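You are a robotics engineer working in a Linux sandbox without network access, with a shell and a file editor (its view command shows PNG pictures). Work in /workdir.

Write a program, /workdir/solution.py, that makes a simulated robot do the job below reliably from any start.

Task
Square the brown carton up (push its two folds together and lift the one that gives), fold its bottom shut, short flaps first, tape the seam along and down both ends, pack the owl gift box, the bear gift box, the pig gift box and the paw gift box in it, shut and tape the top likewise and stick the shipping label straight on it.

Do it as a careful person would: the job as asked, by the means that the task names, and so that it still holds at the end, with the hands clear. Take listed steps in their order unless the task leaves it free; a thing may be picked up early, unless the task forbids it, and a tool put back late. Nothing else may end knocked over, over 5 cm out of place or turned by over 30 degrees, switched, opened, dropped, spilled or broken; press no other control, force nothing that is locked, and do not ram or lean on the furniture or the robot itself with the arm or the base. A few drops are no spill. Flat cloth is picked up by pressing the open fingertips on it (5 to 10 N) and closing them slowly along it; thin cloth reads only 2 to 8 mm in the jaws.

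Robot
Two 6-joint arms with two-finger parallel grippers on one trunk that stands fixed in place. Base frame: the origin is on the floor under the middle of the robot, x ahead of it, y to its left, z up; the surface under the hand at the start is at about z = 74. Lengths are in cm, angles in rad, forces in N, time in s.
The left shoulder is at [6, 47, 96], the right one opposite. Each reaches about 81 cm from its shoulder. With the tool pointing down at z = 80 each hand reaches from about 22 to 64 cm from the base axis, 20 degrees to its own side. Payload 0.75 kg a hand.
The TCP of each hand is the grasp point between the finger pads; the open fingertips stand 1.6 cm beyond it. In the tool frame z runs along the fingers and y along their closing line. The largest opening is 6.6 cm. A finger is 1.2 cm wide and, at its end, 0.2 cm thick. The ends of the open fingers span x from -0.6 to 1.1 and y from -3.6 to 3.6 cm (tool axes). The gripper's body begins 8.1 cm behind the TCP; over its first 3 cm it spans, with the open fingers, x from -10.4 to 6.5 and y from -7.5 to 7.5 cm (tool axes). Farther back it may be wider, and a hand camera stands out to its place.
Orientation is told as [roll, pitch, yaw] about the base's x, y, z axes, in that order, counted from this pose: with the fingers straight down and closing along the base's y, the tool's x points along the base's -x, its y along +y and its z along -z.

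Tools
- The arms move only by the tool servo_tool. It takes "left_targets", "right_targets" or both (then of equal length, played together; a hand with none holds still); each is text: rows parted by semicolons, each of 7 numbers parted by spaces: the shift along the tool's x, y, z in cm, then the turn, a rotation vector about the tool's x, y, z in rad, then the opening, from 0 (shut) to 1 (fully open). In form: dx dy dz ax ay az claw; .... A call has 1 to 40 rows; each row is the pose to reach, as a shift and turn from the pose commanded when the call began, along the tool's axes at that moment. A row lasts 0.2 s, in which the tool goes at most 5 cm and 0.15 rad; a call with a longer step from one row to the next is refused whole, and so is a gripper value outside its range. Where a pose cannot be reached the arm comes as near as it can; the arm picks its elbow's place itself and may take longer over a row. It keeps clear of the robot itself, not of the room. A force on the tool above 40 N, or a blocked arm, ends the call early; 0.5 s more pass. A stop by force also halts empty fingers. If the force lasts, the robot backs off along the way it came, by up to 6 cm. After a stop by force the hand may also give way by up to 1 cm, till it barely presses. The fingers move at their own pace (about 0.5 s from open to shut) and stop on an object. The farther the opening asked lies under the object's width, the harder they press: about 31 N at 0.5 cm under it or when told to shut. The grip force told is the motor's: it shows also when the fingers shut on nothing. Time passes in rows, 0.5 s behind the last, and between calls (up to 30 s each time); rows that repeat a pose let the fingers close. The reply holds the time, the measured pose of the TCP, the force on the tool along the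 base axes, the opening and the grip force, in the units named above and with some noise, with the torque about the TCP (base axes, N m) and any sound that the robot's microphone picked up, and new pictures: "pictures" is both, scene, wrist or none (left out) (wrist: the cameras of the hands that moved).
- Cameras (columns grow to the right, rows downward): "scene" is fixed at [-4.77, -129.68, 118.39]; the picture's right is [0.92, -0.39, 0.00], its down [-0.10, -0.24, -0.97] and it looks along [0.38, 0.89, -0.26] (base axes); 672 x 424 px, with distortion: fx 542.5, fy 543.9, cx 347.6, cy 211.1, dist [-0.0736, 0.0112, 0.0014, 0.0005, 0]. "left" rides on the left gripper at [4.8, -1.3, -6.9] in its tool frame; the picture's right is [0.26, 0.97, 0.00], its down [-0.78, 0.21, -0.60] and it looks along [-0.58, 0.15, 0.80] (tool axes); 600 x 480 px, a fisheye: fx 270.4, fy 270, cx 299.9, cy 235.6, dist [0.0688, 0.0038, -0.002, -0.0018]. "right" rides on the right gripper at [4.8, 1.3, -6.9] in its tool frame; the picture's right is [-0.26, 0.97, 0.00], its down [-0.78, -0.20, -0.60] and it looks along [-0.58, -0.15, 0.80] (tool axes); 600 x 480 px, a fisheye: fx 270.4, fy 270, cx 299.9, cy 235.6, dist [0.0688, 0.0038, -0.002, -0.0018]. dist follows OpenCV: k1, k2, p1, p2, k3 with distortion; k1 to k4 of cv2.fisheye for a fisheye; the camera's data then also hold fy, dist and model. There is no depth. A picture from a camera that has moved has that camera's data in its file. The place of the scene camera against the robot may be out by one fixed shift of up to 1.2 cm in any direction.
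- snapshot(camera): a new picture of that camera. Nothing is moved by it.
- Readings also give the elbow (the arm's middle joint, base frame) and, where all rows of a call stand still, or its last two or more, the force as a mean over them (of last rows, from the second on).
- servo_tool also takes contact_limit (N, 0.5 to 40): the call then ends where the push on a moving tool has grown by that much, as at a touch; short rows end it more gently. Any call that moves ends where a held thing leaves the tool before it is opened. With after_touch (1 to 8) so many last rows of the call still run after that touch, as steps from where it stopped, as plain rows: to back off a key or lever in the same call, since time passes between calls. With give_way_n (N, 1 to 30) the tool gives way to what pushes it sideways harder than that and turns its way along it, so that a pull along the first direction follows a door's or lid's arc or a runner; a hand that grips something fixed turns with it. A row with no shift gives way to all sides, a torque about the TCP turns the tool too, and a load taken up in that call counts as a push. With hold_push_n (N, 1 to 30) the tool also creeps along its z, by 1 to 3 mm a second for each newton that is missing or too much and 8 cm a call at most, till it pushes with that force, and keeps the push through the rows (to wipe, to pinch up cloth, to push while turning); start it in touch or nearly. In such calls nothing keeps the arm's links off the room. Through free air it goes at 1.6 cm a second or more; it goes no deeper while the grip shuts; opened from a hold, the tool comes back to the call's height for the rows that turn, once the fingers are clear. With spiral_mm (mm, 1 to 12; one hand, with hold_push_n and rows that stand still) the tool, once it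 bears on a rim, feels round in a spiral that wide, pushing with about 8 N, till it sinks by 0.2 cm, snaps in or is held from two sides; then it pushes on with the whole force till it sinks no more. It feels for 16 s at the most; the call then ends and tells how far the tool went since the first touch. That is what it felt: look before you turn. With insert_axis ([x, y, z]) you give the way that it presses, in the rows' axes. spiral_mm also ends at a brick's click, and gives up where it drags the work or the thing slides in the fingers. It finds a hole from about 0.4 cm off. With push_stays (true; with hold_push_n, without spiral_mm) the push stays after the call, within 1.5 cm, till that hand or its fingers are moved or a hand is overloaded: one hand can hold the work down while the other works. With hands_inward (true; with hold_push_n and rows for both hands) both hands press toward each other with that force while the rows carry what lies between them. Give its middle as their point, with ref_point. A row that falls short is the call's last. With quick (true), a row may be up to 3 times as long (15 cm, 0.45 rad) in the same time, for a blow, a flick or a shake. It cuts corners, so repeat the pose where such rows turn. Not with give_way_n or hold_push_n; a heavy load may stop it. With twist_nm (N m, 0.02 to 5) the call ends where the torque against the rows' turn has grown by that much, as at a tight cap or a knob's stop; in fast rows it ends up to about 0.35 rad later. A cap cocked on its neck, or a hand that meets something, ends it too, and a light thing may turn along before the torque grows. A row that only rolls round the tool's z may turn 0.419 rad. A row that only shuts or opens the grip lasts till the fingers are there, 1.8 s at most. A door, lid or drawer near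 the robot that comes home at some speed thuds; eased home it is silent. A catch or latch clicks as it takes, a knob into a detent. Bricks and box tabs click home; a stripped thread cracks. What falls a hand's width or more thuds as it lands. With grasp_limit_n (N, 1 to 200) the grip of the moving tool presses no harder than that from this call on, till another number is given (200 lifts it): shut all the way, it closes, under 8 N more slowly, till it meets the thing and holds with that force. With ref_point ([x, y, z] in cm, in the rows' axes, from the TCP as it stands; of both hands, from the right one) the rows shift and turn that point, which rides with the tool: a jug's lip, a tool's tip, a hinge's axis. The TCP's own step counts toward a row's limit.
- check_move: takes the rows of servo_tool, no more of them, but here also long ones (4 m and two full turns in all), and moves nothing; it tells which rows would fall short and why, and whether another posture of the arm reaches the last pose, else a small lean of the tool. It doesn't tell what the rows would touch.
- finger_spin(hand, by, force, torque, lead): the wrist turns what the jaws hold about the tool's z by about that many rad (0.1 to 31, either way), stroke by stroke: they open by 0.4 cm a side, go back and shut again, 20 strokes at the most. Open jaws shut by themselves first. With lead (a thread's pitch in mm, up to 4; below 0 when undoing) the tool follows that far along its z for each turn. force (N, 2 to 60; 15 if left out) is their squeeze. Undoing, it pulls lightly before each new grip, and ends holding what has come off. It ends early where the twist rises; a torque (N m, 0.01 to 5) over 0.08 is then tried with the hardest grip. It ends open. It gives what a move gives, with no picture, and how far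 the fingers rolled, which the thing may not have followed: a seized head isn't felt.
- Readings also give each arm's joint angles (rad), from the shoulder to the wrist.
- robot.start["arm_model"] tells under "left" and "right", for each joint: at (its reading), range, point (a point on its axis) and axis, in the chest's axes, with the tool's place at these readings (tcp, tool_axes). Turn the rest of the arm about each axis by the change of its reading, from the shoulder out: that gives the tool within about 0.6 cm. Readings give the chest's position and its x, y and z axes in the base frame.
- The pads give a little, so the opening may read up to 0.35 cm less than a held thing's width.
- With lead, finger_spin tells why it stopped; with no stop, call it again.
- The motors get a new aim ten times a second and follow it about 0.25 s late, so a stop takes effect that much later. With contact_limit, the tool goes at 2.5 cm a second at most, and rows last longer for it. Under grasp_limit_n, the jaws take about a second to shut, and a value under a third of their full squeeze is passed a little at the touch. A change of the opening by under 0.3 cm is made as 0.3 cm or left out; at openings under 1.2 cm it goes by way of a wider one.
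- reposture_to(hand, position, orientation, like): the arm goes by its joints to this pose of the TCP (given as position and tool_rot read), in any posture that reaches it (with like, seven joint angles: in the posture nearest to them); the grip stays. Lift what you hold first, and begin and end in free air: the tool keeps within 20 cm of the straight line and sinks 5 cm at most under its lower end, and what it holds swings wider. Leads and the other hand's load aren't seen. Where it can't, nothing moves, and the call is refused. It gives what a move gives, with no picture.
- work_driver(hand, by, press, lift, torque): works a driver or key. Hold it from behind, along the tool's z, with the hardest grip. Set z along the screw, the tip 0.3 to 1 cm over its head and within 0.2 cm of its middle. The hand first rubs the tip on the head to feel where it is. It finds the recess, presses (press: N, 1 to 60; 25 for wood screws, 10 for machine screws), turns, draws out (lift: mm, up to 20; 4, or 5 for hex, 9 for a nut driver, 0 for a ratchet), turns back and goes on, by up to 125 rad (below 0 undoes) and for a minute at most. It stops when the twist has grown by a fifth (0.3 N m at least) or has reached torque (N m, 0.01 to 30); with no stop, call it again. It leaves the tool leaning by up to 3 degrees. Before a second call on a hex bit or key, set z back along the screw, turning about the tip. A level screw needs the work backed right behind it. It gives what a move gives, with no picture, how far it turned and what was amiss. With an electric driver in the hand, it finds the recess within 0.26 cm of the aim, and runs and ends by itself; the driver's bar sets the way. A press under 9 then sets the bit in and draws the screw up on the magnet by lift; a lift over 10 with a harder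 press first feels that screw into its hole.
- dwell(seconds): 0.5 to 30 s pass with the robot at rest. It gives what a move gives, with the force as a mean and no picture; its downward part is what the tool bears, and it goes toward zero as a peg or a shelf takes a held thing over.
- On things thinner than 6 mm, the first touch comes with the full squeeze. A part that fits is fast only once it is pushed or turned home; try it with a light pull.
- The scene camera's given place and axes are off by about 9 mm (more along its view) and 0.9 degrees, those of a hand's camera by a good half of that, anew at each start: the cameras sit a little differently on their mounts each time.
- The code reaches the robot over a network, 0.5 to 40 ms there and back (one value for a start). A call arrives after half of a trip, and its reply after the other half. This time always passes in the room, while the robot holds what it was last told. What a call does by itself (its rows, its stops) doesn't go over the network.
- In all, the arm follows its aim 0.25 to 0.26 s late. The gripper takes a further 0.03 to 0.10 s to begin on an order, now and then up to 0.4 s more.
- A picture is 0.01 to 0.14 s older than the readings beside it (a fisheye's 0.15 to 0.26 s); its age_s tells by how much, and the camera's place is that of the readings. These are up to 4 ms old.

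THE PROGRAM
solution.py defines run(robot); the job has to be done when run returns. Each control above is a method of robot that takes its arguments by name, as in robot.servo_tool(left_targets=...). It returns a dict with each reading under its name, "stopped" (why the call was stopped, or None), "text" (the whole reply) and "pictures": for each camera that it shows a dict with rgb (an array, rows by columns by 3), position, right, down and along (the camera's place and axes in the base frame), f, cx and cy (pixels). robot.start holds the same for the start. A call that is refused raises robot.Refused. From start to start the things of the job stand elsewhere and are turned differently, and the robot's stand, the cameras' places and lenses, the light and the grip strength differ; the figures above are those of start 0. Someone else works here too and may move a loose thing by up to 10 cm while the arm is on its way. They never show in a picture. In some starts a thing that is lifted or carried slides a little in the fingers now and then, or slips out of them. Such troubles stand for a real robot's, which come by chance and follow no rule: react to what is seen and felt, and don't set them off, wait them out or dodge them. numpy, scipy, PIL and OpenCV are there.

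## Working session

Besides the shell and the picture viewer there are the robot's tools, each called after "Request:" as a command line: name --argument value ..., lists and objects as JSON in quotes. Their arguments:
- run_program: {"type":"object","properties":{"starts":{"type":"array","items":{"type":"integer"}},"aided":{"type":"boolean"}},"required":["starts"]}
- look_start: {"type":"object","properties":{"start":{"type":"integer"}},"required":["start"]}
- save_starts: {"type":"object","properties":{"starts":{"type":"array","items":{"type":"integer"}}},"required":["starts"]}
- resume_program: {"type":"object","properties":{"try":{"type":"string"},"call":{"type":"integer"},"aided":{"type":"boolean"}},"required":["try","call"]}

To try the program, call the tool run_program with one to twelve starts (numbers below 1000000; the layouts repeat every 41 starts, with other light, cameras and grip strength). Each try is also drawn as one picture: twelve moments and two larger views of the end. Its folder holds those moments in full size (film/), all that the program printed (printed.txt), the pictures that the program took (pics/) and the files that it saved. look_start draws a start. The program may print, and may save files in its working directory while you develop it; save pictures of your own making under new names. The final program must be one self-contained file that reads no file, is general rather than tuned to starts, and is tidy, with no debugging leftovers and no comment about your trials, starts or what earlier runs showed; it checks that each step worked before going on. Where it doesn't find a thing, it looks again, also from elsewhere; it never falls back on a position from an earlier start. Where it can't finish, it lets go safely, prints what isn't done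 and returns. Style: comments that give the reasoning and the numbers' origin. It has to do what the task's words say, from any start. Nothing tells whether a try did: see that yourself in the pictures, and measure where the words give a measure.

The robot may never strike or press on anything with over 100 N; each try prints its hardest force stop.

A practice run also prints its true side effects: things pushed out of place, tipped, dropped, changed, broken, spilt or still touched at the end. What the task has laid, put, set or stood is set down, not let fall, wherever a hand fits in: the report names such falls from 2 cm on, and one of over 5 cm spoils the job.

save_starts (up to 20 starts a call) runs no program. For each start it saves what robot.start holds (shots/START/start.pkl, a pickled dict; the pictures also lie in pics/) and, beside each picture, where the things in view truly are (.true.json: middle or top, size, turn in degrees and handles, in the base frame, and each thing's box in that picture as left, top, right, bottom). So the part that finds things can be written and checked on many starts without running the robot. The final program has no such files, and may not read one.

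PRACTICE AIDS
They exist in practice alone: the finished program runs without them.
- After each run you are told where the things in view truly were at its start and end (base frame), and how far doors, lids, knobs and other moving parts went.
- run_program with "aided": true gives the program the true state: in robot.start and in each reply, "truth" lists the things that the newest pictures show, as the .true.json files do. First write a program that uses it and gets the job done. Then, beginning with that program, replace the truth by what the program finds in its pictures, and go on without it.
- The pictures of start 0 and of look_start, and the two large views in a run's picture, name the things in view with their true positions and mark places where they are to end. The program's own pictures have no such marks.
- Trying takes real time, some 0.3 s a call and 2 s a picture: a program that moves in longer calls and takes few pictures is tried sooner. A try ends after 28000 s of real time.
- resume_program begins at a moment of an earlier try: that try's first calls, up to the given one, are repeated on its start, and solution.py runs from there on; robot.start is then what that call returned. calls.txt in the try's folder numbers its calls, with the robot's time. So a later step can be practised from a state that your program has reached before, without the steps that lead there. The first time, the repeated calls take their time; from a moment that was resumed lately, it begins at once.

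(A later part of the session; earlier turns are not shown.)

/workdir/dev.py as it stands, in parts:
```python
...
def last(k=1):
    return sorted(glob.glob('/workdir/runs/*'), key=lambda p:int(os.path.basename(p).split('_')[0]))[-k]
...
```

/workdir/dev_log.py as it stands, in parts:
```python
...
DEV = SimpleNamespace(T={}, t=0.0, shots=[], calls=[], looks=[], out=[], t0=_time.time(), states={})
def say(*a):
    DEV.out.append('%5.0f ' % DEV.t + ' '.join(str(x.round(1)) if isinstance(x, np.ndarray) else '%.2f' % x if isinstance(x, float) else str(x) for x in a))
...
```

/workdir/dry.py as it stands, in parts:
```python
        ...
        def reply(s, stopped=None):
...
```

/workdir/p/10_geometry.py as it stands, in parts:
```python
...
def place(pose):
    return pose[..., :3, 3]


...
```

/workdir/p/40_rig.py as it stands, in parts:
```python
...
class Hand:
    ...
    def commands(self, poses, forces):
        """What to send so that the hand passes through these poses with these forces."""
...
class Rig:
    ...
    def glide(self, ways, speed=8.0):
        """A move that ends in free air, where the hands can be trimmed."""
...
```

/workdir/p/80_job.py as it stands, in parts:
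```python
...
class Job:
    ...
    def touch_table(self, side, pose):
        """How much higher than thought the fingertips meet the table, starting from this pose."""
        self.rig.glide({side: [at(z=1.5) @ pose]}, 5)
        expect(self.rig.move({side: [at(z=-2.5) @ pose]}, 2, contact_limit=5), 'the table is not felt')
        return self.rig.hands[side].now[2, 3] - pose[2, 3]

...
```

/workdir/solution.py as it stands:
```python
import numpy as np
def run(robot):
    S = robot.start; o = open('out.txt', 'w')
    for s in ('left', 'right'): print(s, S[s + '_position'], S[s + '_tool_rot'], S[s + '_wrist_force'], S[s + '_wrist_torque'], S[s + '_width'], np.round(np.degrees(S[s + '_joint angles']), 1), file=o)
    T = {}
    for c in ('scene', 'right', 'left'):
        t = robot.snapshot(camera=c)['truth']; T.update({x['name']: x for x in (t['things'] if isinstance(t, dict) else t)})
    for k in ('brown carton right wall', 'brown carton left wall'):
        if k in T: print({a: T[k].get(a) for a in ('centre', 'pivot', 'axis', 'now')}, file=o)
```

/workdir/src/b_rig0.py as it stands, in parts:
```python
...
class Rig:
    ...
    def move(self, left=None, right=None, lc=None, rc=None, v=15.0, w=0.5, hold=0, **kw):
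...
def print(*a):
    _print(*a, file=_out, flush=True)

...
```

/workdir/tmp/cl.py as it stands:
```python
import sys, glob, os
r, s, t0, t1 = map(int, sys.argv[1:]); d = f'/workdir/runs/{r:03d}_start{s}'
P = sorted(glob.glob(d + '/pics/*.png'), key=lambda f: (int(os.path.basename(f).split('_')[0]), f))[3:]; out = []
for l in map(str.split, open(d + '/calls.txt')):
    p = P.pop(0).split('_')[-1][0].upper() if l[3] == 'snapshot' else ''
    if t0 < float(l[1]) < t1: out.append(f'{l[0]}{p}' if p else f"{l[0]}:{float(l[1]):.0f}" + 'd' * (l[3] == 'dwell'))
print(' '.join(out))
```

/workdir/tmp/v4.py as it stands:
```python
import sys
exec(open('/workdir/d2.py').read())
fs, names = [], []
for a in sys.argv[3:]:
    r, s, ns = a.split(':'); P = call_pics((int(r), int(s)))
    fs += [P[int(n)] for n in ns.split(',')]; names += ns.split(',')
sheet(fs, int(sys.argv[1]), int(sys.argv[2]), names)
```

```bash
cd /workdir; cat runs/148_start241/out.txt
```

```text
  318 == 3 square the carton up
  320 #0 see carton rs 0.97 err [-0.2  0.3  0.   0.3]
  320 from [ 34.6  -9.9  74.  -16.4] to [33.  -6.6 74.  -4.4] [(np.float64(0.8), np.float64(1.2)), (np.float64(0.2), np.float64(1.6)), (np.float64(3.6), np.float64(1.3)), (np.float64(0.0), np.float64(2.1)), (np.float64(0.1), np.float64(1.7))]
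  330 #1 see carton lrs 0.99 err [-0.1  0.2  0.   0.1]
  330 call from press ['right'] 11
  332     r sent [ 31.7 -19.2  78.2] read [ 31.9 -18.9  78.7] F [-0.5, 0.2, 0.8]
  332     r sent [ 31.6 -19.2  76.5] read [ 31.9 -18.9  77. ] F [-0.3, -0.2, 1.5]
  333     r sent [ 31.6 -19.3  74.8] read [ 31.8 -19.1  75.2] F [0.5, 0.3, 2.8]
  334     r sent [ 31.5 -19.4  74.6] read [ 31.8 -19.1  75.2] F [0.0, 0.9, 10.1]
  335     r sent [ 31.3 -19.5  74.4] read [ 31.8 -19.1  75.2] F [0.5, 1.0, 12.8]
  336     r sent [ 31.3 -19.6  74.3] read [ 31.8 -19.1  75.2] F [-0.9, -0.2, 14.0]
  336 call from press ['right'] 1
  337     r sent [ 31.3 -19.6  74.2] read [ 31.8 -19.1  75.2] F [-0.2, 0.8, 15.4]
  337   press right [ 0.   0.  -0.1]
  337 call from press ['left'] 11
  338     l sent [37.  -1.2 77.3] read [37.3 -1.2 77.7] F [0.6, -0.6, 0.2]
  338     l sent [37.  -1.1 75.5] read [37.1 -0.8 75.4] F [-3.4, 5.0, 1.3]
  339     l sent [37.1 -1.2 73.8] read [37.3 -1.  74.9] F [-4.8, 7.2, 13.0]
  340     l sent [37.  -1.  73.3] read [37.3 -1.  74.9] F [-7.1, 11.2, 18.0]
  341     l sent [36.8 -0.8 72.9] read [37.3 -1.  74.8] F [-4.6, 7.2, 22.2]
  342     l sent [36.8 -0.7 72.7] read [37.4 -1.  74.8] F [-5.4, 9.2, 22.1]
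  342 call from press ['left'] 1
  343     l sent [36.8 -0.8 73.3] read [37.4 -1.  74.8] F [-3.0, 4.7, 19.2]
  343   press left [0.  0.  0.2]
  343 call from drag ['right', 'left'] 23
  344     r sent [ 31.3 -19.2  74.3] read [ 31.8 -19.1  75.2] F [-1.1, -4.8, 19.9] l sent [36.4 -0.6 73.1] read [37.4 -1.  74.9] F [-0.6, 1.6, 13.5]
  345     r sent [ 31.5 -18.   74.6] read [ 31.9 -19.   75.2] F [-6.6, -12.5, 20.9] l sent [35.7 -0.  73.7] read [37.  -0.4 74.8] F [6.2, -7.8, 9.7]
  346     r sent [ 31.6 -17.1  74.5] read [ 32.2 -18.2  75.2] F [-2.8, -8.5, 14.7] l sent [34.5  1.2 73.8] read [36.   0.9 74.8] F [5.2, -6.1, 9.5]
  347     r sent [ 31.7 -16.1  74.5] read [ 32.5 -17.6  75.2] F [-6.5, -16.9, 23.3] l sent [33.4  2.5 73.9] read [34.8  2.5 74.1] F [5.3, -7.0, 6.8]
  348     r sent [ 31.7 -15.8  74.4] read [ 32.5 -17.6  75.2] F [-9.4, -18.4, 26.1] l sent [33.   2.9 74. ] read [34.2  3.1 74.1] F [6.0, -6.6, 4.6]
  348     r sent [ 31.7 -16.2  74.3] read [ 32.5 -17.6  75.2] F [-6.2, -14.2, 21.7] l sent [33.5  2.6 74.2] read [34.2  3.1 74.1] F [1.0, 1.5, 6.2]
  349     r sent [ 31.9 -16.   74.7] read [ 32.6 -17.2  75.2] F [-3.2, -8.7, 12.3] l sent [33.6  2.4 74.4] read [34.2  3.  74.1] F [0.1, 1.9, 4.2]
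  350     r sent [ 32.1 -15.8  75.2] read [ 32.1 -16.2  75.2] F [-1.4, -1.4, -0.3] l sent [33.7  2.3 74.6] read [34.2  3.  74.1] F [-0.9, 2.5, 1.9]
  351     r sent [ 32.3 -15.6  75.6] read [ 32.3 -15.9  75.4] F [-0.9, -1.3, 0.2] l sent [33.8  2.1 74.8] read [34.2  3.  74.1] F [0.0, 1.1, 1.5]
  352     r sent [ 32.5 -15.4  78.1] read [ 32.2 -15.9  77.2] F [0.4, 0.6, -2.6] l sent [33.9  2.  77.5] read [34.1  3.  75.7] F [0.2, 0.0, -1.3]
  353     r sent [ 32.5 -15.5  80.2] read [ 32.2 -16.   79.2] F [-0.2, 0.5, -1.7] l sent [34.   1.8 79.7] read [34.2  2.8 78. ] F [0.3, -1.7, -2.8]
  354     r sent [ 32.5 -15.5  81.2] read [ 32.3 -16.   80.3] F [-0.4, 1.0, -1.7] l sent [34.   1.8 80.7] read [34.1  2.9 78.8] F [1.4, -0.8, -1.0]
  354 SystemError('enough') < go:2939 square_up:2386 drag:2295 move:795 send:2983
  354 real 302 s, 31 calls, 6 pictures
```

```bash
cd /workdir; sed -n 1,166p p/30_things.py | grep -v '^$' | cut -c1-150
```

```text
# ==== The things ==================================================================================
# Their measures were taken from the things themselves.
TABLE = 74.0
# A block is a solid cuboid. Balls whose depth is under `bare` may touch it.
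Block = namedtuple('Block', 'pose half bare', defaults=[-1.0])
def gap_to_block(bulk, block):
    out = np.abs(apply(inv(block.pose), bulk[..., :3])) - block.half
    deepest = np.maximum(np.maximum(out[..., 0], out[..., 1]), out[..., 2])
    gaps = norm(np.maximum(out, 0)) + np.minimum(deepest, 0) - bulk[..., 3]
    return np.where(bulk[..., 4] < block.bare, 99, gaps).min(-1)
def worked_on(blocks, bare):
    return [block._replace(bare=bare) for block in blocks]
def filling(half, radius):
    """Balls that line a cuboid from within, its corners included."""
    inner = np.maximum(np.asarray(half) - 0.6 * radius, 0)
    grid = lattice(*(np.linspace(-h, h, int(np.ceil(h / radius / 1.3)) + 1) for h in inner))
    return balls(grid[np.isclose(np.abs(grid), inner).any(1)], radius)
def dashed(corners, step):
    """A closed line through the corners, cut into dashes [n, 2, 3] of about that length."""
    points = np.vstack([np.linspace(a, b, int(norm(b - a) / step + 0.6) or 1, endpoint=False)
                        for a, b in zip(corners, np.roll(corners, -1, 0))])
    return np.stack([points, np.roll(points, -1, 0)], 1)
def rectangle(pose, x, y, step=0.8):
    return dashed(apply(pose, [(x, y, 0), (-x, y, 0), (-x, -y, 0), (x, -y, 0)]), step)
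def circle(centre, radius):
    return dashed(centre + place(rz(np.arange(0, 360, 12)) @ at(radius)), np.inf)
def faces_of(block, step):
    """The rims of a block's six faces."""
    turns = [rx(0), rx(180), rx(90), rx(-90), ry(90), ry(-90)]
    sizes = [np.abs(block.half @ turn[:3, :3]) for turn in turns]
    return [rectangle(block.pose @ turn @ at(z=z), x, y, step) for turn, (x, y, z) in zip(turns, sizes)]
def outline_of(*rims):
    """The dashes of these rims; of two that lie on each other, only one."""
    dashes = np.concatenate(rims)
    middles = dashes.mean(1)
    return dashes[~np.tril(norm(middles[:, None] - middles) < 0.15, -1).any(1)]
class Thing:
    """Something with a pose. Its blocks (`parts`), the edges that can be seen on it (`outline`) and
    the blocks that bear its colour (`painted`) are given in its own frame."""
    parts = ()
    painted = property(lambda self: self.parts)
    PERIOD = 180  # turned by so much, it looks the same
    CLEAR = 0.8  # about this share of its outline shows as edges in a picture
    SURE = 0.9  # a guess of this merit ends the search for it
    WEIGHT, BALANCE, CONTACT = 0.0, 0 * Z, 0 * Z  # where a held thing is heavy, or pushed with
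    def __init__(self, pose):
        self.pose = pose
    @property
    def upright(self):
        return self.pose[2, 2] > 0.7
    @property
    def middle(self):
        return place(self.pose @ np.mean([part.pose for part in self.painted], 0))
    def but(self, **changes):
        twin = object.__new__(type(self))
        vars(twin).update(vars(self), **changes)
        return twin
    def blocks(self):
        return [part._replace(pose=self.pose @ part.pose) for part in self.parts]
    def fallen(self):
        """The thing on the table under where it is, in each way that it can rest, the nearest first."""
        ground = at(*place(self.pose)[:2], TABLE) @ rz(yaw(self.pose))
        return [self.but(pose=ground @ rest)
                for rest in sorted(self.rests, key=lambda rest: -rest[2, :3] @ self.pose[2, :3])]
    def varied(self, change, frame):
        """The thing shifted and turned by six numbers, in the given frame."""
        return self.but(pose=frame @ from_steps(change[:6]) @ inv(frame) @ self.pose)
GIFT_SIZES = {'owl': (9.2, 5.4, 4.2), 'bear': (7.0, 5.0, 3.2),
              'pig': (5.2, 5.2, 3.4), 'paw': (5.2, 5.2, 2.8)}
class Gift(Thing):
    """A gift box. Its frame is at its middle, with z up."""
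    rests = property(lambda self: at(z=self.half[2] + vec(0, 4)))  # it may lie on a packed one
    def __init__(self, pose, size):
        super().__init__(pose)
        self.half = vec(*size) / 2
        self.parts = [Block(at(), self.half)]
        self.bulk = filling(self.half, 0.9)
        x, y, z = self.half
        self.outline = outline_of(*faces_of(self.parts[0], 0.7), rectangle(at(z=z), 0.88 * x, 0.88 * y))
class Label(Thing):
    """The label. Its frame is at the middle of the end that overhangs the feeder, with x along it."""
    HALF = vec(5.7, 3.8, 0.05)
    parts, outline = [Block(at(HALF[0]), HALF)], rectangle(at(HALF[0]), *HALF[:2])
    bulk = moved(at(HALF[0]), filling(HALF, 1.0))
class Feeder(Thing):
    """The feeder with the label on it, in the label's frame."""
    HEIGHT, PERIOD = 7.5, 360
    parts = [Block(at(8.7, 0, -3.8), vec(5.4, 5.9, 3.7)), *Label.parts]
    painted, outline = Label.parts, outline_of(Label.outline, *faces_of(parts[0], 1.0))
class Gun(Thing):
    """The tape gun. Its frame is at the middle of the handle, with x toward the nose and z along
    the roll's axis, which is upright while it lies on the table."""
    HEIGHT, WEIGHT, PERIOD, CLEAR, SURE = 2.9, 4.0, 360, 0.7, 1.1
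    BALANCE, HUB = vec(11, 1.5, 0), vec(12.7, 2.47, 0)
    CONTACT = ROLLER = vec(23.45, -3.3, 0)
    # On either side, on its handle's end and its roller, or anyhow on its roll.
    rests = [*at(z=vec(HEIGHT, 2.1, 1.7)) @ ry(vec(0, -4, -7)) @ rx(vec(0, 180, 90)),
             *at(HUB[0], 0, 5.3) @ ry(np.linspace(-21, 48, 7)) @ rx(-90) @ at(*-HUB)]
    parts = [Block(at(0.28), vec(6.15, 1.0, 1.45)), Block(at(21, -1), vec(4.0, 3.6, 2.7)),
             Block(at(*HUB), vec(5.1, 2.7, 2.6)), Block(at(*HUB), vec(2.7, 5.1, 2.6))]
    rims = outline_of(*faces_of(parts[0], 1.0), circle(HUB + 2.7 * Z, 3.55),
                      circle(HUB + 2.4 * Z, 5.3), circle(HUB - 2.4 * Z, 5.3))
    plate = dashed(vec((5.45, -1.65, 0), (5.45, 3.95, 0), (15.8, 3.95, 0), (23.85, -3, 0),
                       (23.25, -4, 0), (19, -2.85, 0)) - HEIGHT * Z, 1.0)
    tape = rectangle(at(20.5, 1.8) @ rz(-47.5) @ rx(90), 5.7, 2.4)
    bulk = np.vstack([balls(lattice((-4.5, -1, 2.5), [0], [0]), 1.9),
                      balls(HUB + place(rz(np.arange(0, 360, 60)) @ at(3)), 3.0),
                      balls([(19.5, -1, 0), (22.5, -2.3, 0), (22.5, 0.5, 0)], 2.7)])
    @property
    def capsized(self):
        """Then it shows the metal plate that it should lie on, which hides most of the roll."""
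        return self.pose[2, 2] < -0.7
    @property
    def painted(self):
        return [self.parts[0], Block(at(*self.HUB + 2.7 * Z), vec(2.8, 2.8, 0))][:1 if self.capsized else 2]
    @property
    def outline(self):
        x, y, _ = self.rims[:, 0].T
        if self.capsized:
            return np.vstack([self.rims[(x < 5.4) | (y > 4)], self.plate])
        return self.rims if self.upright else np.vstack([self.rims, self.plate, self.tape])
# The carton: half its inner length and width, its walls' height from crease to crease, the length
# of a flap, and the board's thickness.
```

```bash
cd /workdir; ls runs/148_start241/film; python3 tmp/v4.py 3 600 146:241:143,154,165,158,276,356
```

```text
00_0s.png
01_19s.png
02_47s.png
03_64s.png
04_90s.png
05_113s.png
06_162s.png
07_193s.png
08_232s.png
09_280s.png
10_320s.png
11_354s.png
```

View /workdir/tmp/a.png

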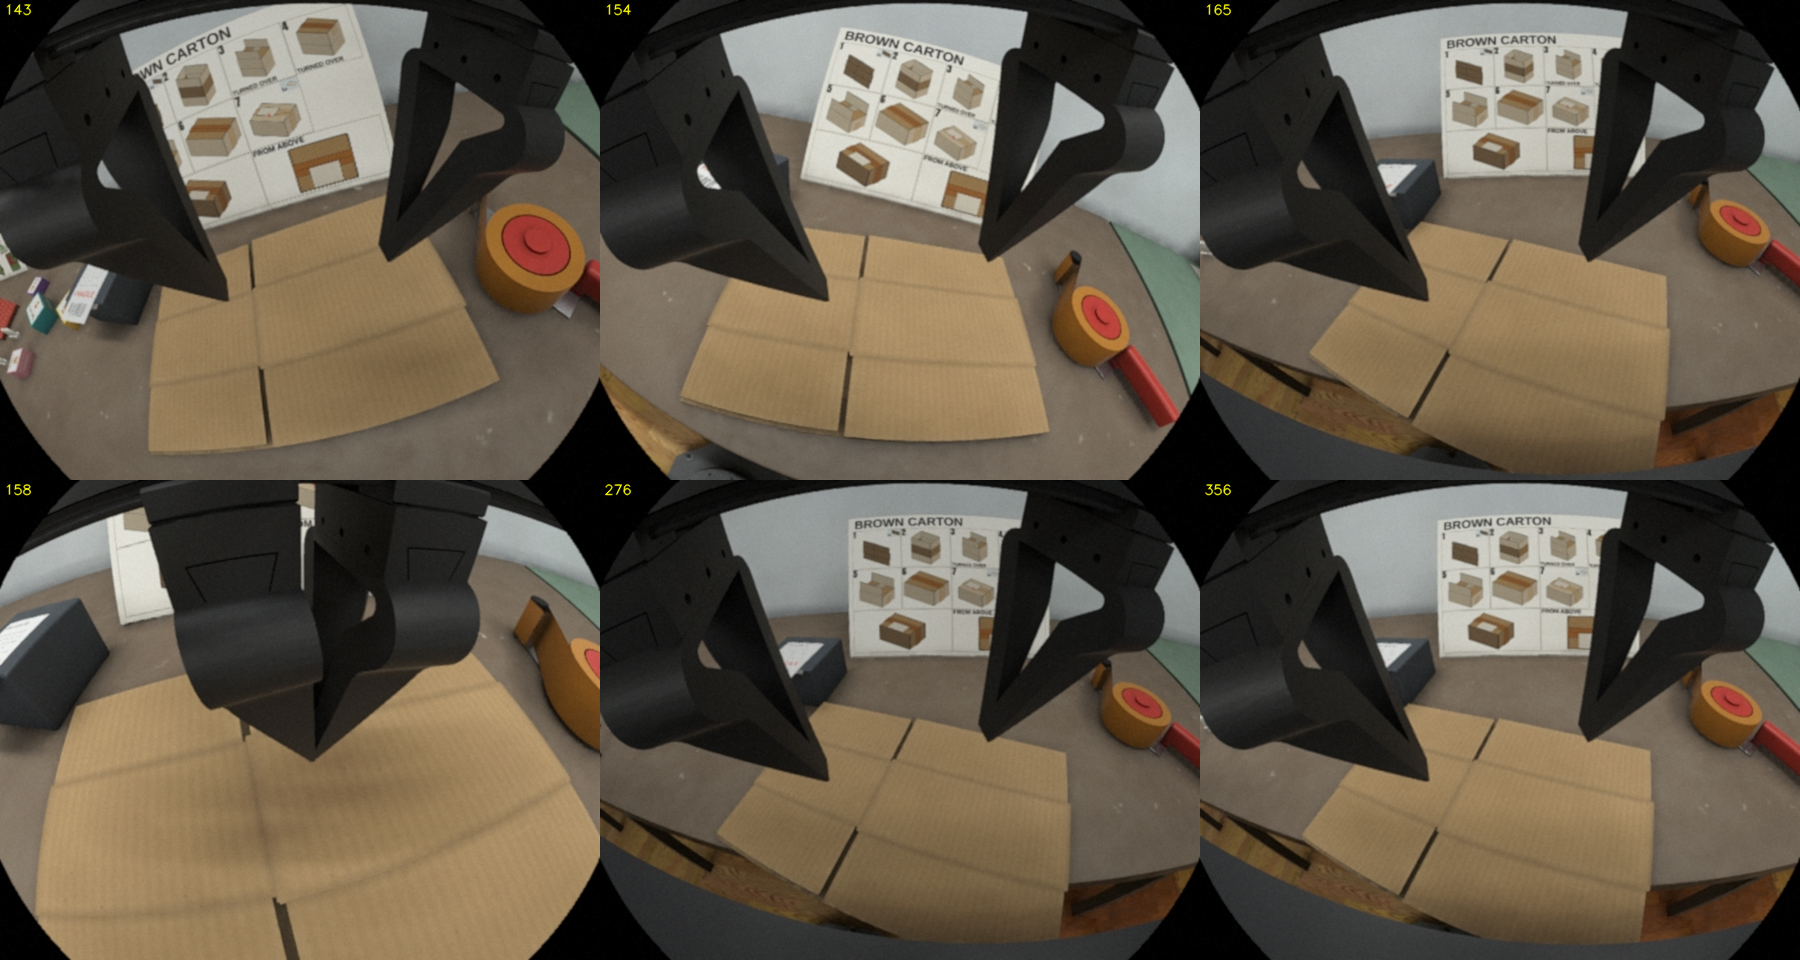

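```bash
cd /workdir; export OMP_NUM_THREADS=1 OPENBLAS_NUM_THREADS=1; python3 tmp/cl.py 146 244 240 400; cat > add_rw.py <<'E'

_send = Rig.send; _D = [0]
def send(self, commands, **limits):
    import sys
    who = sys._getframe(2).f_code.co_name
    if who not in ('raise_walls', 'touch_table'):
        return _send(self, commands, **limits)
    n = len(next(iter(commands.values())))
    say('call from', who, list(commands), n)
    k = 1 if who == 'raise_walls' else 40
    for i in range(0, n, k):
        take = self.take
        def t(reply):
            take(reply)
            say('   ', *[f"{s[0]} sent {np.round(place(self.hands[s].sent), 2)} read {np.round(place(self.hands[s].reading), 2)} F {reply[s + '_wrist_force']}" for s in list(commands)[:1]])
            return reply
        self.take = t
        try: r = _send(self, {s: c[i:i + k] for s, c in commands.items()}, **limits)
        finally: del self.take
    if who == 'raise_walls':
        say(np.degrees(DEV.last['left_joint angles']))
        raise SystemError('enough')
    return r
Rig.send = send
def let_go(self): raise SystemError('enough')
Job.let_go = let_go
E
grep -n "def at_pics" -A14 d2.py
```

```text
123:246 124:250 125:251 126:252d 127R 128S 129:271 130:274 131:276d 132L 133R 134S 135:278 136:279 137:282 138:283 139:290 140:293 141:294 142:295d 143R 144S 145:306 146:315 147:316d 148L 149R 150S 151:318 152:320 153:321 154:323 155:325 156:327 157:328 158:330d 159:334 160:337 161:345 162:347 163:348d 164R 165S 166:358 167:366 168:367d 169L 170R 171S 172:369 173:371 174:373 175:375 176:376 177:378 178:381 179:382 180:384d 181:387 182:391 183:399
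183:    def at_pics(*ns, claw=1.0):
184-        fs = [glob.glob(f'{rdir(r)}/pics/{n:03d}_*.png')[0] for n in ns]; F = {f[:-4].split('_')[-1]: f for f in fs}
185-        for s in SIDES: put(s, load(F[s]).pose @ inv(mount[s]) if s in F else REST[s]); rig.hands[s].claw = claw
186-        rig.robot.snapshot = lambda camera: {'pictures': {camera: picture(F[camera])}}
187-        return list(F)
188-    E.at_pics = at_pics
189-    return E
190-def told(c): return f'{place(c.pose).round(1)} {yaw(c.pose):.0f} skew {c.skew:.1f} flaps {c.flaps.round()}'
191-def call_pics(r):
192-    L = [l.split() for l in open(rdir(r) + '/calls.txt')]
193-    return dict(zip([int(l[0]) for l in L if l[3] == 'snapshot'], pics_of(r)[3:]))
194-def pic_no(r, *calls): P = call_pics(r); return [int(os.path.basename(P[c]).split('_')[0]) for c in calls]
```

```bash
cd /workdir; export OMP_NUM_THREADS=1 OPENBLAS_NUM_THREADS=1; time python3 mkf.py 146 244 144 3 3 'Flat(at(33,6,TABLE)@rz(-10))' add_rw.py;  python3 tmp/v4.py 3 600 146:244:127,143,148,149,150,164
```

```text
folding [ 36.  -10.   92.1] 143 skew 0.0 flaps [0. 0. 0. 0.] taping [ 36.  -10.   92.1] 143 skew 0.0 flaps [0. 0. 0. 0.] packing [32.   4.  84.3] 95 skew 0.0 flaps [-20. -20. -45. -45.]
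real	1m30.267s
user	1m29.884s
sys	0m0.400s
```

View /workdir/tmp/a.png

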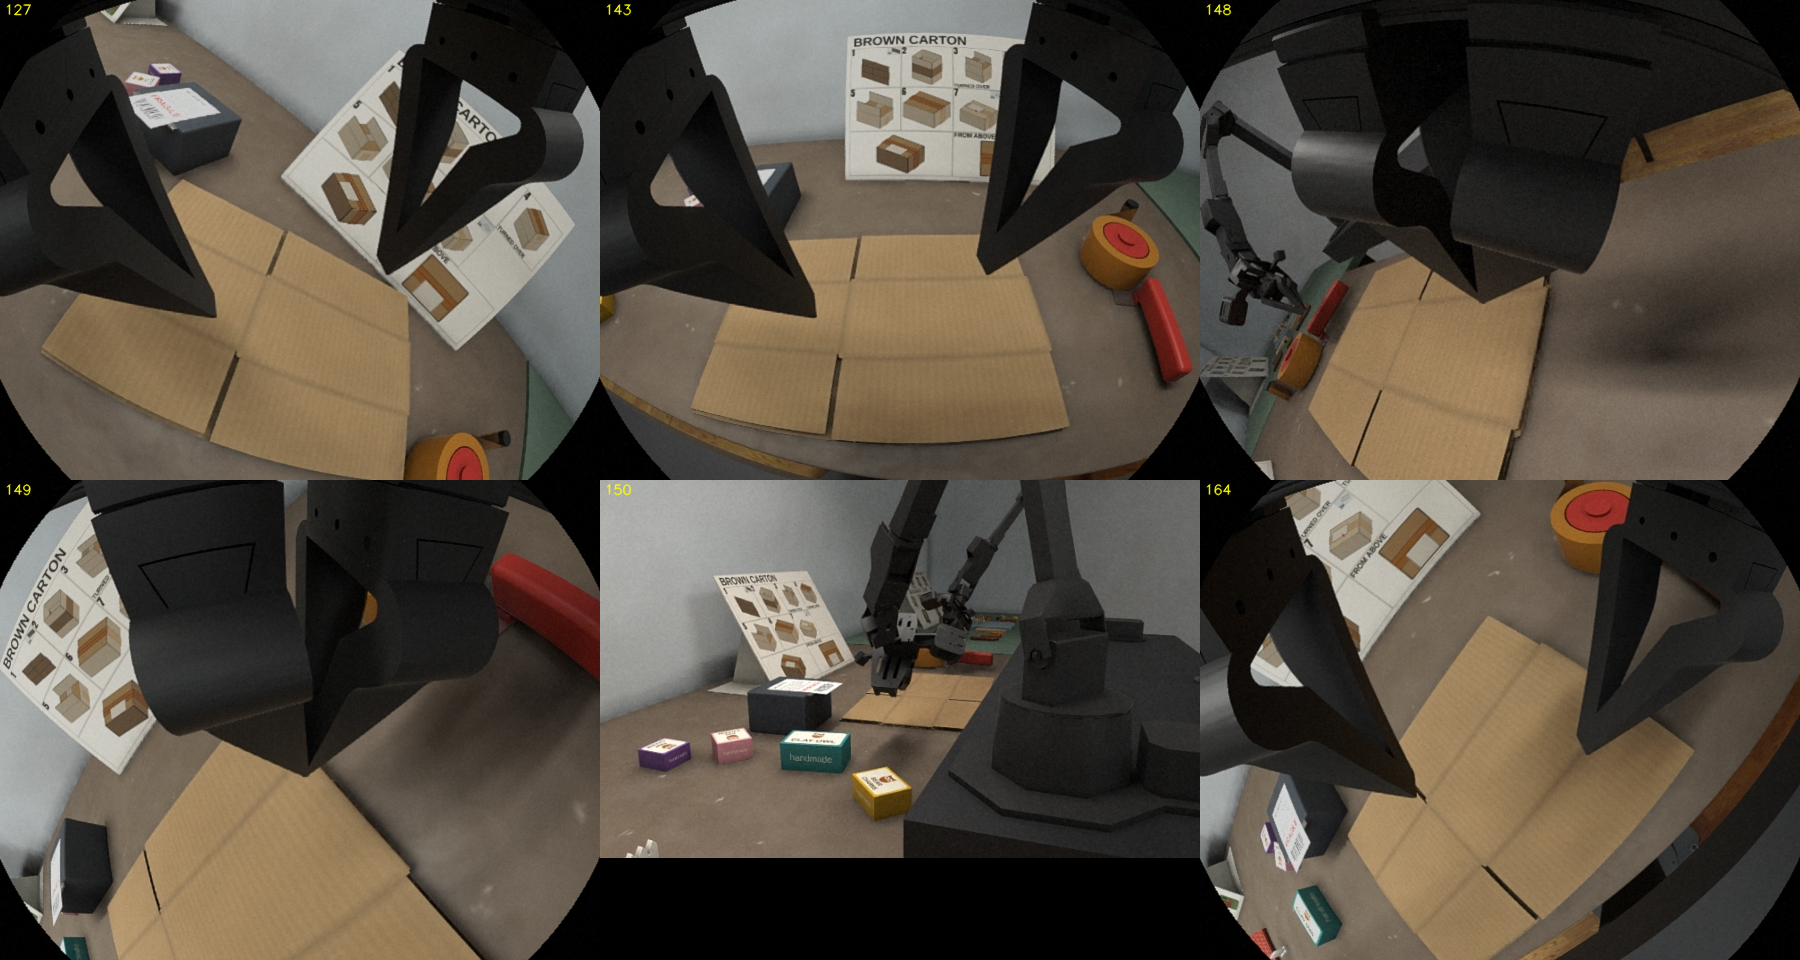

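Request:
resume_program --try "146_start244" --call 144 --aided true

```text
start 244: the program ran to its end; ended at 333 s after 26 calls; force stops 0; side effects: pk carton is still touched; pk carton right is still touched; pk carton back is still touched; picture: runs/149_start244/film.png
truly, at the start (base frame, cm): brown carton middle [42.9, -5.1, 74.2], turned -94.0 degrees; owl gift box middle [40.4, 34.2, 76.1], turned -168.0 degrees; brown carton inside top [38.5, -4.8, 82.3], turned -94.0 degrees; bear gift box middle [26.9, 42.2, 75.6], turned 137.0 degrees; pig gift box middle [35.4, 16.5, 75.7], turned 41.0 degrees; paw gift box middle [24.4, 5.3, 75.4], turned 46.0 degrees; shipping label middle [50.6, 19.5, 81.5], turned -85.0 degrees; brown carton left bottom flap middle [34.4, -1.5, 74.8], turned to 0.0 degrees (shut 90.0, open 0.0); brown carton front bottom flap middle [33.8, -4.5, 74.2], turned to 0.0 degrees (shut 90.0, open 0.0); brown carton left wall middle [43.1, -2.1, 74.8], turned to 2.0 degrees (shut 90.0, open 0.0); brown carton back bottom flap middle [32.7, -20.5, 75.1], turned to 0.0 degrees (shut 90.0, open 0.0); brown carton back wall middle [41.9, -21.1, 75.1], turned to 178.0 degrees (shut 90.0, open 0.0); brown carton left top flap middle [51.9, -2.7, 74.8], turned to 0.0 degrees (shut 90.0, open 0.0); brown carton front top flap middle [52.1, -5.8, 74.2], turned to 0.0 degrees (shut 90.0, open 0.0); brown carton right bottom flap middle [32.9, -23.5, 74.5], turned to -0.0 degrees (shut 90.0, open 0.0); label feeder middle [53.2, 19.7, 77.7], turned -85.0 degrees
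truly, at the end (base frame, cm): brown carton middle [33.9, 4.0, 74.2], turned -85.0 degrees; owl gift box middle [40.4, 34.2, 76.1], turned -168.0 degrees; brown carton inside top [29.4, 3.6, 82.4], turned -85.0 degrees; bear gift box middle [26.9, 42.2, 75.6], turned 137.0 degrees; pig gift box middle [54.4, 36.0, 75.7], turned 50.0 degrees; paw gift box middle [62.2, 41.8, 75.4], turned 90.0 degrees; shipping label middle [50.6, 19.5, 81.5], turned -85.0 degrees; brown carton left wall middle [33.6, 7.0, 74.9], turned to 2.0 degrees (shut 90.0, open 0.0); brown carton right wall middle [35.5, -14.9, 74.4], turned to 2.0 degrees (shut 90.0, open 0.0); brown carton back wall middle [35.2, -11.9, 75.1], turned to 178.0 degrees (shut 90.0, open 0.0); brown carton left top flap middle [42.3, 7.8, 74.9], turned to 0.0 degrees (shut 90.0, open 0.0); brown carton left bottom flap middle [24.9, 6.3, 74.9], turned to 0.0 degrees (shut 90.0, open 0.0); brown carton right bottom flap middle [26.8, -15.7, 74.4], turned to -0.0 degrees (shut 90.0, open 0.0); brown carton back top flap middle [44.3, -11.1, 75.1], turned to 0.0 degrees (shut 90.0, open 0.0); brown carton front top flap middle [43.0, 4.8, 74.2], turned to 0.0 degrees (shut 90.0, open 0.0); brown carton front bottom flap middle [24.8, 3.2, 74.2], turned to 0.0 degrees (shut 90.0, open 0.0)
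truly, parts that move: brown carton left bottom flap turns from 90 (shut) to 0 (open) degrees: 0 at the start, 0 to 0 on the way, 0 at the end; brown carton front bottom flap turns from 90 (shut) to 0 (open) degrees: 0 at the start, 0 to 0 on the way, 0 at the end; brown carton left wall turns from 90 (shut) to 0 (open) degrees: 2 at the start, 2 to 2.1 on the way, 2 at the end; brown carton back bottom flap turns from 90 (shut) to 0 (open) degrees: 0 at the start, 0 to 0 on the way, 0 at the end; brown carton back wall turns from 90 (shut) to 0 (open) degrees: 178 at the start, 178 to 178 on the way, 178 at the end; brown carton left top flap turns from 90 (shut) to 0 (open) degrees: 0 at the start, 0 to 0 on the way, 0 at the end; brown carton front top flap turns from 90 (shut) to 0 (open) degrees: 0 at the start, 0 to 0 on the way, 0 at the end; brown carton right bottom flap turns from 90 (shut) to 0 (open) degrees: -0 at the start, -0 to -0 on the way, -0 at the end
```

```bash
cd /workdir; cat runs/149_start244/out.txt
```

```text
  295 == 3 square the carton up
  297 #0 BAD carton rs 1.07 err [-0.3  0.7  0.  -0.6]
  314 #1 see carton lrs 1.00 err [-0.2  0.3  0.   0.3]
  314    square/l 0.7 other x=0 lean=40 swin=0 roll=-90
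  314    square/r 0.5 rail-12x2x3@1 x=0 lean=35 swin=-20 roll=-90
  317 call from touch_table ['left'] 10
  318     l sent [34.45 17.33 71.55] read [34.27 17.5  74.42] F [-0.4, 1.5, 6.4]
  320 call from touch_table ['right'] 11
  322     r sent [ 35.99 -24.95  70.62] read [ 36.14 -24.94  73.57] F [1.9, 0.0, 2.0]
  326 call from raise_walls ['left', 'right'] 10
  326     l sent [34.46 16.88 74.32] read [34.38 17.05 74.52] F [-0.4, 1.1, 1.4]
  327     l sent [34.44 16.44 74.25] read [34.38 16.52 74.48] F [-1.2, 0.5, 1.1]
  328     l sent [34.47 15.98 74.25] read [34.49 16.07 74.47] F [-0.8, 0.6, 1.5]
  329     l sent [34.51 15.51 74.26] read [34.55 15.84 74.47] F [-5.0, 7.3, 9.2]
  330     l sent [34.46 15.64 74.09] read [34.56 15.84 74.45] F [-6.6, 9.5, 16.1]
  330     l sent [34.41 15.76 73.92] read [34.56 15.83 74.45] F [-8.2, 11.2, 15.9]
  331     l sent [34.35 15.89 73.75] read [34.56 15.84 74.45] F [-7.2, 10.2, 20.4]
  332     l sent [34.3  16.02 73.59] read [34.57 15.84 74.44] F [-8.6, 10.1, 20.3]
  332     l sent [34.24 16.14 73.42] read [34.56 15.83 74.44] F [-10.7, 13.7, 27.0]
  333     l sent [34.19 16.27 73.26] read [34.56 15.85 74.44] F [-7.4, 7.7, 26.0]
  333 [ 33.9  30.5   0.  128.3 107.3  29.2 120.1]
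  333 SystemError('enough') < go:2939 square_up:2387 raise_walls:2326 move:795 send:2986
  333 real 284 s, 21 calls, 6 pictures
```

```bash
cd /workdir; export OMP_NUM_THREADS=1 OPENBLAS_NUM_THREADS=1; cat > add_rw.py <<'E'

def square_up(self):
    rig = self.rig; L = rig.left; L.claw = 0; rig.right.claw = 0
    def tell(tag): say(tag, 'sent', list(place(L.sent).round(2)), 'read', list(place(L.reading).round(2)), 'F', DEV.last['left_wrist_force'], DEV.last['left_wrist_torque'])
    tell('start'); say(np.degrees(DEV.last['left_joint angles']), L.faults)
    p0 = L.now; d = at(0.15, -1.9)
    def trial(tag, lift, touch=True):
        try:
            p = p0
            if touch:
                rig.glide({LEFT: [at(z=2) @ L.aim, at(z=5) @ p0]}, 5)
                p = at(z=self.touch_table(LEFT, p0)) @ p0; tell(tag + ' touched')
            rig.move({LEFT: [at(z=lift) @ p] * bool(lift) + [at(z=lift) @ d @ p]}, 3); tell(tag + ' slid')
            rig.move({LEFT: [Push(d @ p, -8 * Z)]}, 3); tell(tag + ' pushed')
        except Trouble as t: tell(tag + ' stopped')
    trial('as is', 0, False); trial('again', 0); trial('lift .2', 0.2); trial('lift .4', 0.4)
    raise SystemError('enough')
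Job.square_up = square_up
E
python3 mkf.py 146 244 156 3 3 'Flat(at(33,6,TABLE)@rz(-10))' add_rw.py
```

```text
folding [ 36.  -10.   92.1] 143 skew 0.0 flaps [0. 0. 0. 0.] taping [ 36.  -10.   92.1] 143 skew 0.0 flaps [0. 0. 0. 0.] packing [32.   4.  84.3] 95 skew 0.0 flaps [-20. -20. -45. -45.]
```

Request:
resume_program --try "146_start244" --call 156 --aided true

```text
start 244: the program ran to its end; ended at 357 s after 17 calls; force stops 0; side effects: none; picture: runs/150_start244/film.png
truly, at the start (base frame, cm): brown carton middle [42.9, -5.1, 74.2], turned -94.0 degrees; owl gift box middle [40.4, 34.2, 76.1], turned -168.0 degrees; brown carton inside top [38.5, -4.8, 82.3], turned -94.0 degrees; bear gift box middle [26.9, 42.2, 75.6], turned 137.0 degrees; pig gift box middle [35.4, 16.5, 75.7], turned 41.0 degrees; paw gift box middle [24.4, 5.3, 75.4], turned 46.0 degrees; shipping label middle [50.6, 19.5, 81.5], turned -85.0 degrees; brown carton left bottom flap middle [34.4, -1.5, 74.8], turned to 0.0 degrees (shut 90.0, open 0.0); brown carton front bottom flap middle [33.8, -4.5, 74.2], turned to 0.0 degrees (shut 90.0, open 0.0); brown carton left wall middle [43.1, -2.1, 74.8], turned to 2.0 degrees (shut 90.0, open 0.0); brown carton back bottom flap middle [32.7, -20.5, 75.1], turned to 0.0 degrees (shut 90.0, open 0.0); brown carton back wall middle [41.9, -21.1, 75.1], turned to 178.0 degrees (shut 90.0, open 0.0); brown carton left top flap middle [51.9, -2.7, 74.8], turned to 0.0 degrees (shut 90.0, open 0.0); brown carton front top flap middle [52.1, -5.8, 74.2], turned to 0.0 degrees (shut 90.0, open 0.0); brown carton right bottom flap middle [32.9, -23.5, 74.5], turned to -0.0 degrees (shut 90.0, open 0.0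); label feeder middle [53.2, 19.7, 77.7], turned -85.0 degrees
truly, at the end (base frame, cm): brown carton middle [33.9, 3.5, 74.2], turned -85.0 degrees; owl gift box middle [40.4, 34.2, 76.1], turned -168.0 degrees; brown carton inside top [29.5, 3.1, 82.3], turned -85.0 degrees; bear gift box middle [26.9, 42.2, 75.6], turned 137.0 degrees; pig gift box middle [54.4, 36.0, 75.7], turned 50.0 degrees; paw gift box middle [62.2, 41.8, 75.4], turned 90.0 degrees; shipping label middle [50.6, 19.5, 81.5], turned -85.0 degrees; brown carton left wall middle [33.7, 6.5, 74.8], turned to 2.0 degrees (shut 90.0, open 0.0); brown carton right wall middle [35.5, -15.5, 74.5], turned to 2.0 degrees (shut 90.0, open 0.0); brown carton left top flap middle [42.4, 7.2, 74.8], turned to 0.0 degrees (shut 90.0, open 0.0); brown carton left bottom flap middle [25.0, 5.8, 74.8], turned to 0.0 degrees (shut 90.0, open 0.0); brown carton back wall middle [35.2, -12.4, 75.1], turned to 178.0 degrees (shut 90.0, open 0.0); brown carton right bottom flap middle [26.8, -16.1, 74.5], turned to -0.0 degrees (shut 90.0, open 0.0); red tape gun middle [41.2, -38.6, 76.9], turned -8.0 degrees; brown carton front top flap middle [43.1, 4.2, 74.2], turned to 0.0 degrees (shut 90.0, open 0.0); brown carton front bottom flap middle [24.8, 2.8, 74.2], turned to 0.0 degrees (shut 90.0, open 0.0)
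truly, parts that move: brown carton left bottom flap turns from 90 (shut) to 0 (open) degrees: 0 at the start, 0 to 0 on the way, 0 at the end; brown carton front bottom flap turns from 90 (shut) to 0 (open) degrees: 0 at the start, 0 to 0 on the way, 0 at the end; brown carton left wall turns from 90 (shut) to 0 (open) degrees: 2 at the start, 2 to 2 on the way, 2 at the end; brown carton back bottom flap turns from 90 (shut) to 0 (open) degrees: 0 at the start, 0 to 0 on the way, 0 at the end; brown carton back wall turns from 90 (shut) to 0 (open) degrees: 178 at the start, 178 to 178 on the way, 178 at the end; brown carton left top flap turns from 90 (shut) to 0 (open) degrees: 0 at the start, 0 to 0 on the way, 0 at the end; brown carton front top flap turns from 90 (shut) to 0 (open) degrees: 0 at the start, 0 to 0 on the way, 0 at the end; brown carton right bottom flap turns from 90 (shut) to 0 (open) degrees: -0 at the start, -0 to -0 on the way, -0 at the end
```

```bash
cd /workdir; sed 's/np.float64//g' runs/150_start244/out.txt
```

```text
  327 == 3 square the carton up
  327 start sent [(34.52), (17.42), (74.46)] read [(34.52), (17.42), (74.46)] F [-4.1, 4.3, 7.6] [0.01, 0.09, -0.03]
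  327 [ 30.6  30.4   0.  129.9 105.4  32.2 117.7] [ 1.2  0.3  0.1 -3.9  0.2  2.4 -0.2 -0.1  0.3]
  328 as is slid sent [(34.86), (15.33), (74.33)] read [(34.69), (15.49), (74.52)] F [-1.5, 1.4, 2.3] [-0.04, 0.01, -0.04]
  330 as is pushed sent [(34.54), (16.08), (73.32)] read [(34.73), (15.48), (74.47)] F [-4.2, 3.3, 17.4] [-0.17, 0.06, -0.05]
  336 again touched sent [(34.71), (17.48), (74.46)] read [(34.71), (17.48), (74.46)] F [-0.7, 1.2, 4.8] [-0.14, -0.01, -0.03]
  337 again slid sent [(34.85), (15.34), (74.32)] read [(35.11), (15.46), (74.48)] F [-1.3, 1.9, 2.1] [-0.07, 0.02, 0.01]
  339 again pushed sent [(34.53), (16.08), (73.31)] read [(35.18), (15.42), (74.45)] F [-7.2, 8.3, 22.5] [-0.16, 0.15, -0.16]
  344 lift .2 touched sent [(34.85), (17.38), (74.45)] read [(34.85), (17.38), (74.45)] F [-2.5, 3.9, 6.2] [-0.11, 0.06, -0.03]
  346 lift .2 slid sent [(34.81), (15.34), (74.51)] read [(34.82), (15.46), (74.64)] F [-1.4, 0.9, 1.5] [-0.05, 0.02, -0.05]
  348 lift .2 pushed sent [(34.53), (16.05), (73.33)] read [(34.82), (15.41), (74.44)] F [-7.2, 10.1, 21.6] [-0.16, 0.16, -0.18]
  353 lift .4 touched sent [(34.57), (17.42), (74.46)] read [(34.57), (17.42), (74.46)] F [-2.1, 2.9, 6.6] [-0.1, 0.04, -0.05]
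  355 lift .4 slid sent [(34.81), (15.33), (74.72)] read [(34.88), (15.36), (74.84)] F [-1.3, 0.9, 1.4] [-0.08, 0.02, -0.02]
  357 lift .4 pushed sent [(34.52), (16.03), (73.35)] read [(34.91), (15.45), (74.45)] F [-5.2, 5.3, 19.3] [-0.2, 0.13, -0.1]
  357 SystemError('enough') < go:2939 square_up:2981
  357 real 51 s, 17 calls, 0 pictures
```

```bash
cd /workdir; sed -n 1,85p p/20_arm.py; sed -n 155,160p runs/146_start244/calls.txt
```

```text
# ==== The arms ====================================================================================
# Lengths and ranges are those of robot.start["arm_model"]. Of the seven joints that are read the
# third never moves and is left out. The wrist is kept bent one way (joint 5 above zero), so that
# each pose has one posture and no move passes the straight wrist, where the joints would jump.

SIDES = LEFT, RIGHT = 'left', 'right'
OTHER = {LEFT: RIGHT, RIGHT: LEFT}
MIRROR = {LEFT: -1, RIGHT: 1}
SHOULDER = {LEFT: vec(6, 47, 96), RIGHT: vec(6, -47, 96)}
UPPER_ARM, CRANK, FOREARM = np.hypot(30, 6), atan2(6, 30), 30.0
REACH = 60.0  # shoulder to wrist; the arm is straight at 60.6
JOINT_LOW, JOINT_HIGH = vec(-175, -104, 11, -175, 6, -175), vec(175, 70, 178, 175, 126, 175)
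TIP = at(0.25, 0, 1.6)  # from the TCP to the point between the fingers' ends
WRIST_TO_TIP = ry(90) @ at(z=19.97) @ TIP


def links(side, joints):
    """Poses of the upper arm's crank, the elbow, the wrist and the fingertips."""
    q = np.moveaxis(joints, -1, 0)
    m = MIRROR[side]
    crank = at(*SHOULDER[side]) @ rz(m * q[0]) @ ry(q[1]) @ at(z=30)
    elbow = crank @ at(6) @ ry(q[2] - 90)
    wrist = elbow @ at(FOREARM) @ rx(m * q[3]) @ ry(q[4]) @ rx(m * q[5])
    return crank, elbow, wrist, wrist @ WRIST_TO_TIP


def tip_at(side, joints):
    return links(side, joints)[-1]


def posture(side, tip):
    """The joint angles for a hand's pose, and the distance of its wrist from the shoulder."""
    wrist = at(*-SHOULDER[side]) @ tip @ inv(WRIST_TO_TIP)
    x, y, z = np.moveaxis(place(wrist), -1, 0)
    span = norm(place(wrist))
    bend = np.degrees(np.arccos(np.clip(
        (span ** 2 - UPPER_ARM ** 2 - FOREARM ** 2) / (2 * UPPER_ARM * FOREARM), -1, 1)))
    waist = atan2(y, x)
    lean = atan2(np.hypot(x, y), z) - atan2(FOREARM * sin(bend), UPPER_ARM + FOREARM * cos(bend))
    w = ry(90 - lean - bend) @ rz(-waist) @ wrist
    m = MIRROR[side]
    return np.stack([m * waist, lean - CRANK, bend + CRANK,
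                     m * atan2(w[..., 1, 0], -w[..., 2, 0]),
                     np.degrees(np.arccos(np.clip(w[..., 0, 0], -1, 1))),
                     m * atan2(w[..., 0, 1], w[..., 0, 2])], -1), span


def truly(side, reading, faults):
    """Where a hand is, given the faults of its six joints' zeros and of its foot's place."""
    return at(*faults[6:]) @ tip_at(side, posture(side, reading)[0] + faults[:6])


def joint_room(joints, span):
    """How far a posture is from its limits, with 4 degrees counted like 1 cm of clearance."""
    return np.minimum(np.minimum(joints - JOINT_LOW, JOINT_HIGH - joints).min(-1) / 4, REACH - span)


# Bulk is told by balls: x, y, z, radius and depth, which is how far behind the fingertips the ball
# lies. What is carried has depth 0, like the fingertips: it may touch what is worked on.

def balls(centres, radius, depth=0.0):
    centres = np.asarray(centres, float)
    ones = np.ones(centres.shape[:-1])
    return np.concatenate([centres, np.stack([ones * radius, ones * depth], -1)], -1)


def moved(pose, bulk):
    return balls(apply(pose, bulk[..., :3]), bulk[..., 3], bulk[..., 4])


def hand_part(*rows):
    rows = np.array(rows, float)
    return balls(rows[:, :3], rows[:, 3], -rows[:, 2])


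NOTHING = np.zeros((0, 5))
# A finger is a wedge: its back flares by 22 degrees, its sides by 12.
FINGER = hand_part(*[(x, r, z, r) for x in (-0.4, 0.4) for r, z in
                     ((0.3, -0.3), (0.5, -1.3), (0.8, -2.6), (1.25, -4.3), (1.9, -6.6))],
                   (-0.2, 2, -8.8, 2.1))
# The rail that the fingers run on, the motor behind it, and the bracket opposite the camera.
PALM = hand_part(*[(x, y, -11, 1.7) for x in (-1.15, 0.65) for y in np.linspace(-6.2, 6.2, 5)],
                 *[(-0.25, 0, z, 3.2) for z in (-13.6, -16.1, -18.6, -21.6)],
                 (3, 0, -10.4, 1.5), (-4.8, 0, -14.1, 2),
                 (-10, -1, -11.2, 1.5), (-10, 1, -11.2, 1.5), (-8.9, 0, -13.2, 2.9))
155 325.0 s servo_tool
156 326.7 s servo_tool
157 327.9 s servo_tool
158 329.9 s dwell
159 333.6 s servo_tool
160 337.0 s servo_tool
```

```bash
cd /workdir; cat > solution.py <<'E'
import numpy as np
def run(robot):
    S = robot.start; o = open('out.txt', 'w')
    for s in ('left', 'right'): print(s, S[s + '_position'], S[s + '_tool_rot'], S[s + '_wrist_force'], S[s + '_wrist_torque'], S[s + '_width'], np.round(np.degrees(S[s + '_joint angles']), 1), file=o)
    print([k for k in S if not k.startswith(('left', 'right'))], S['text'][:300], file=o)
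    print([np.degrees(j['range']).round() for j in S['arm_model']['left']['joints']] if 'arm_model' in S else '', file=o)
E
cp solution.py peek3.py
```

```text
(no output)
```

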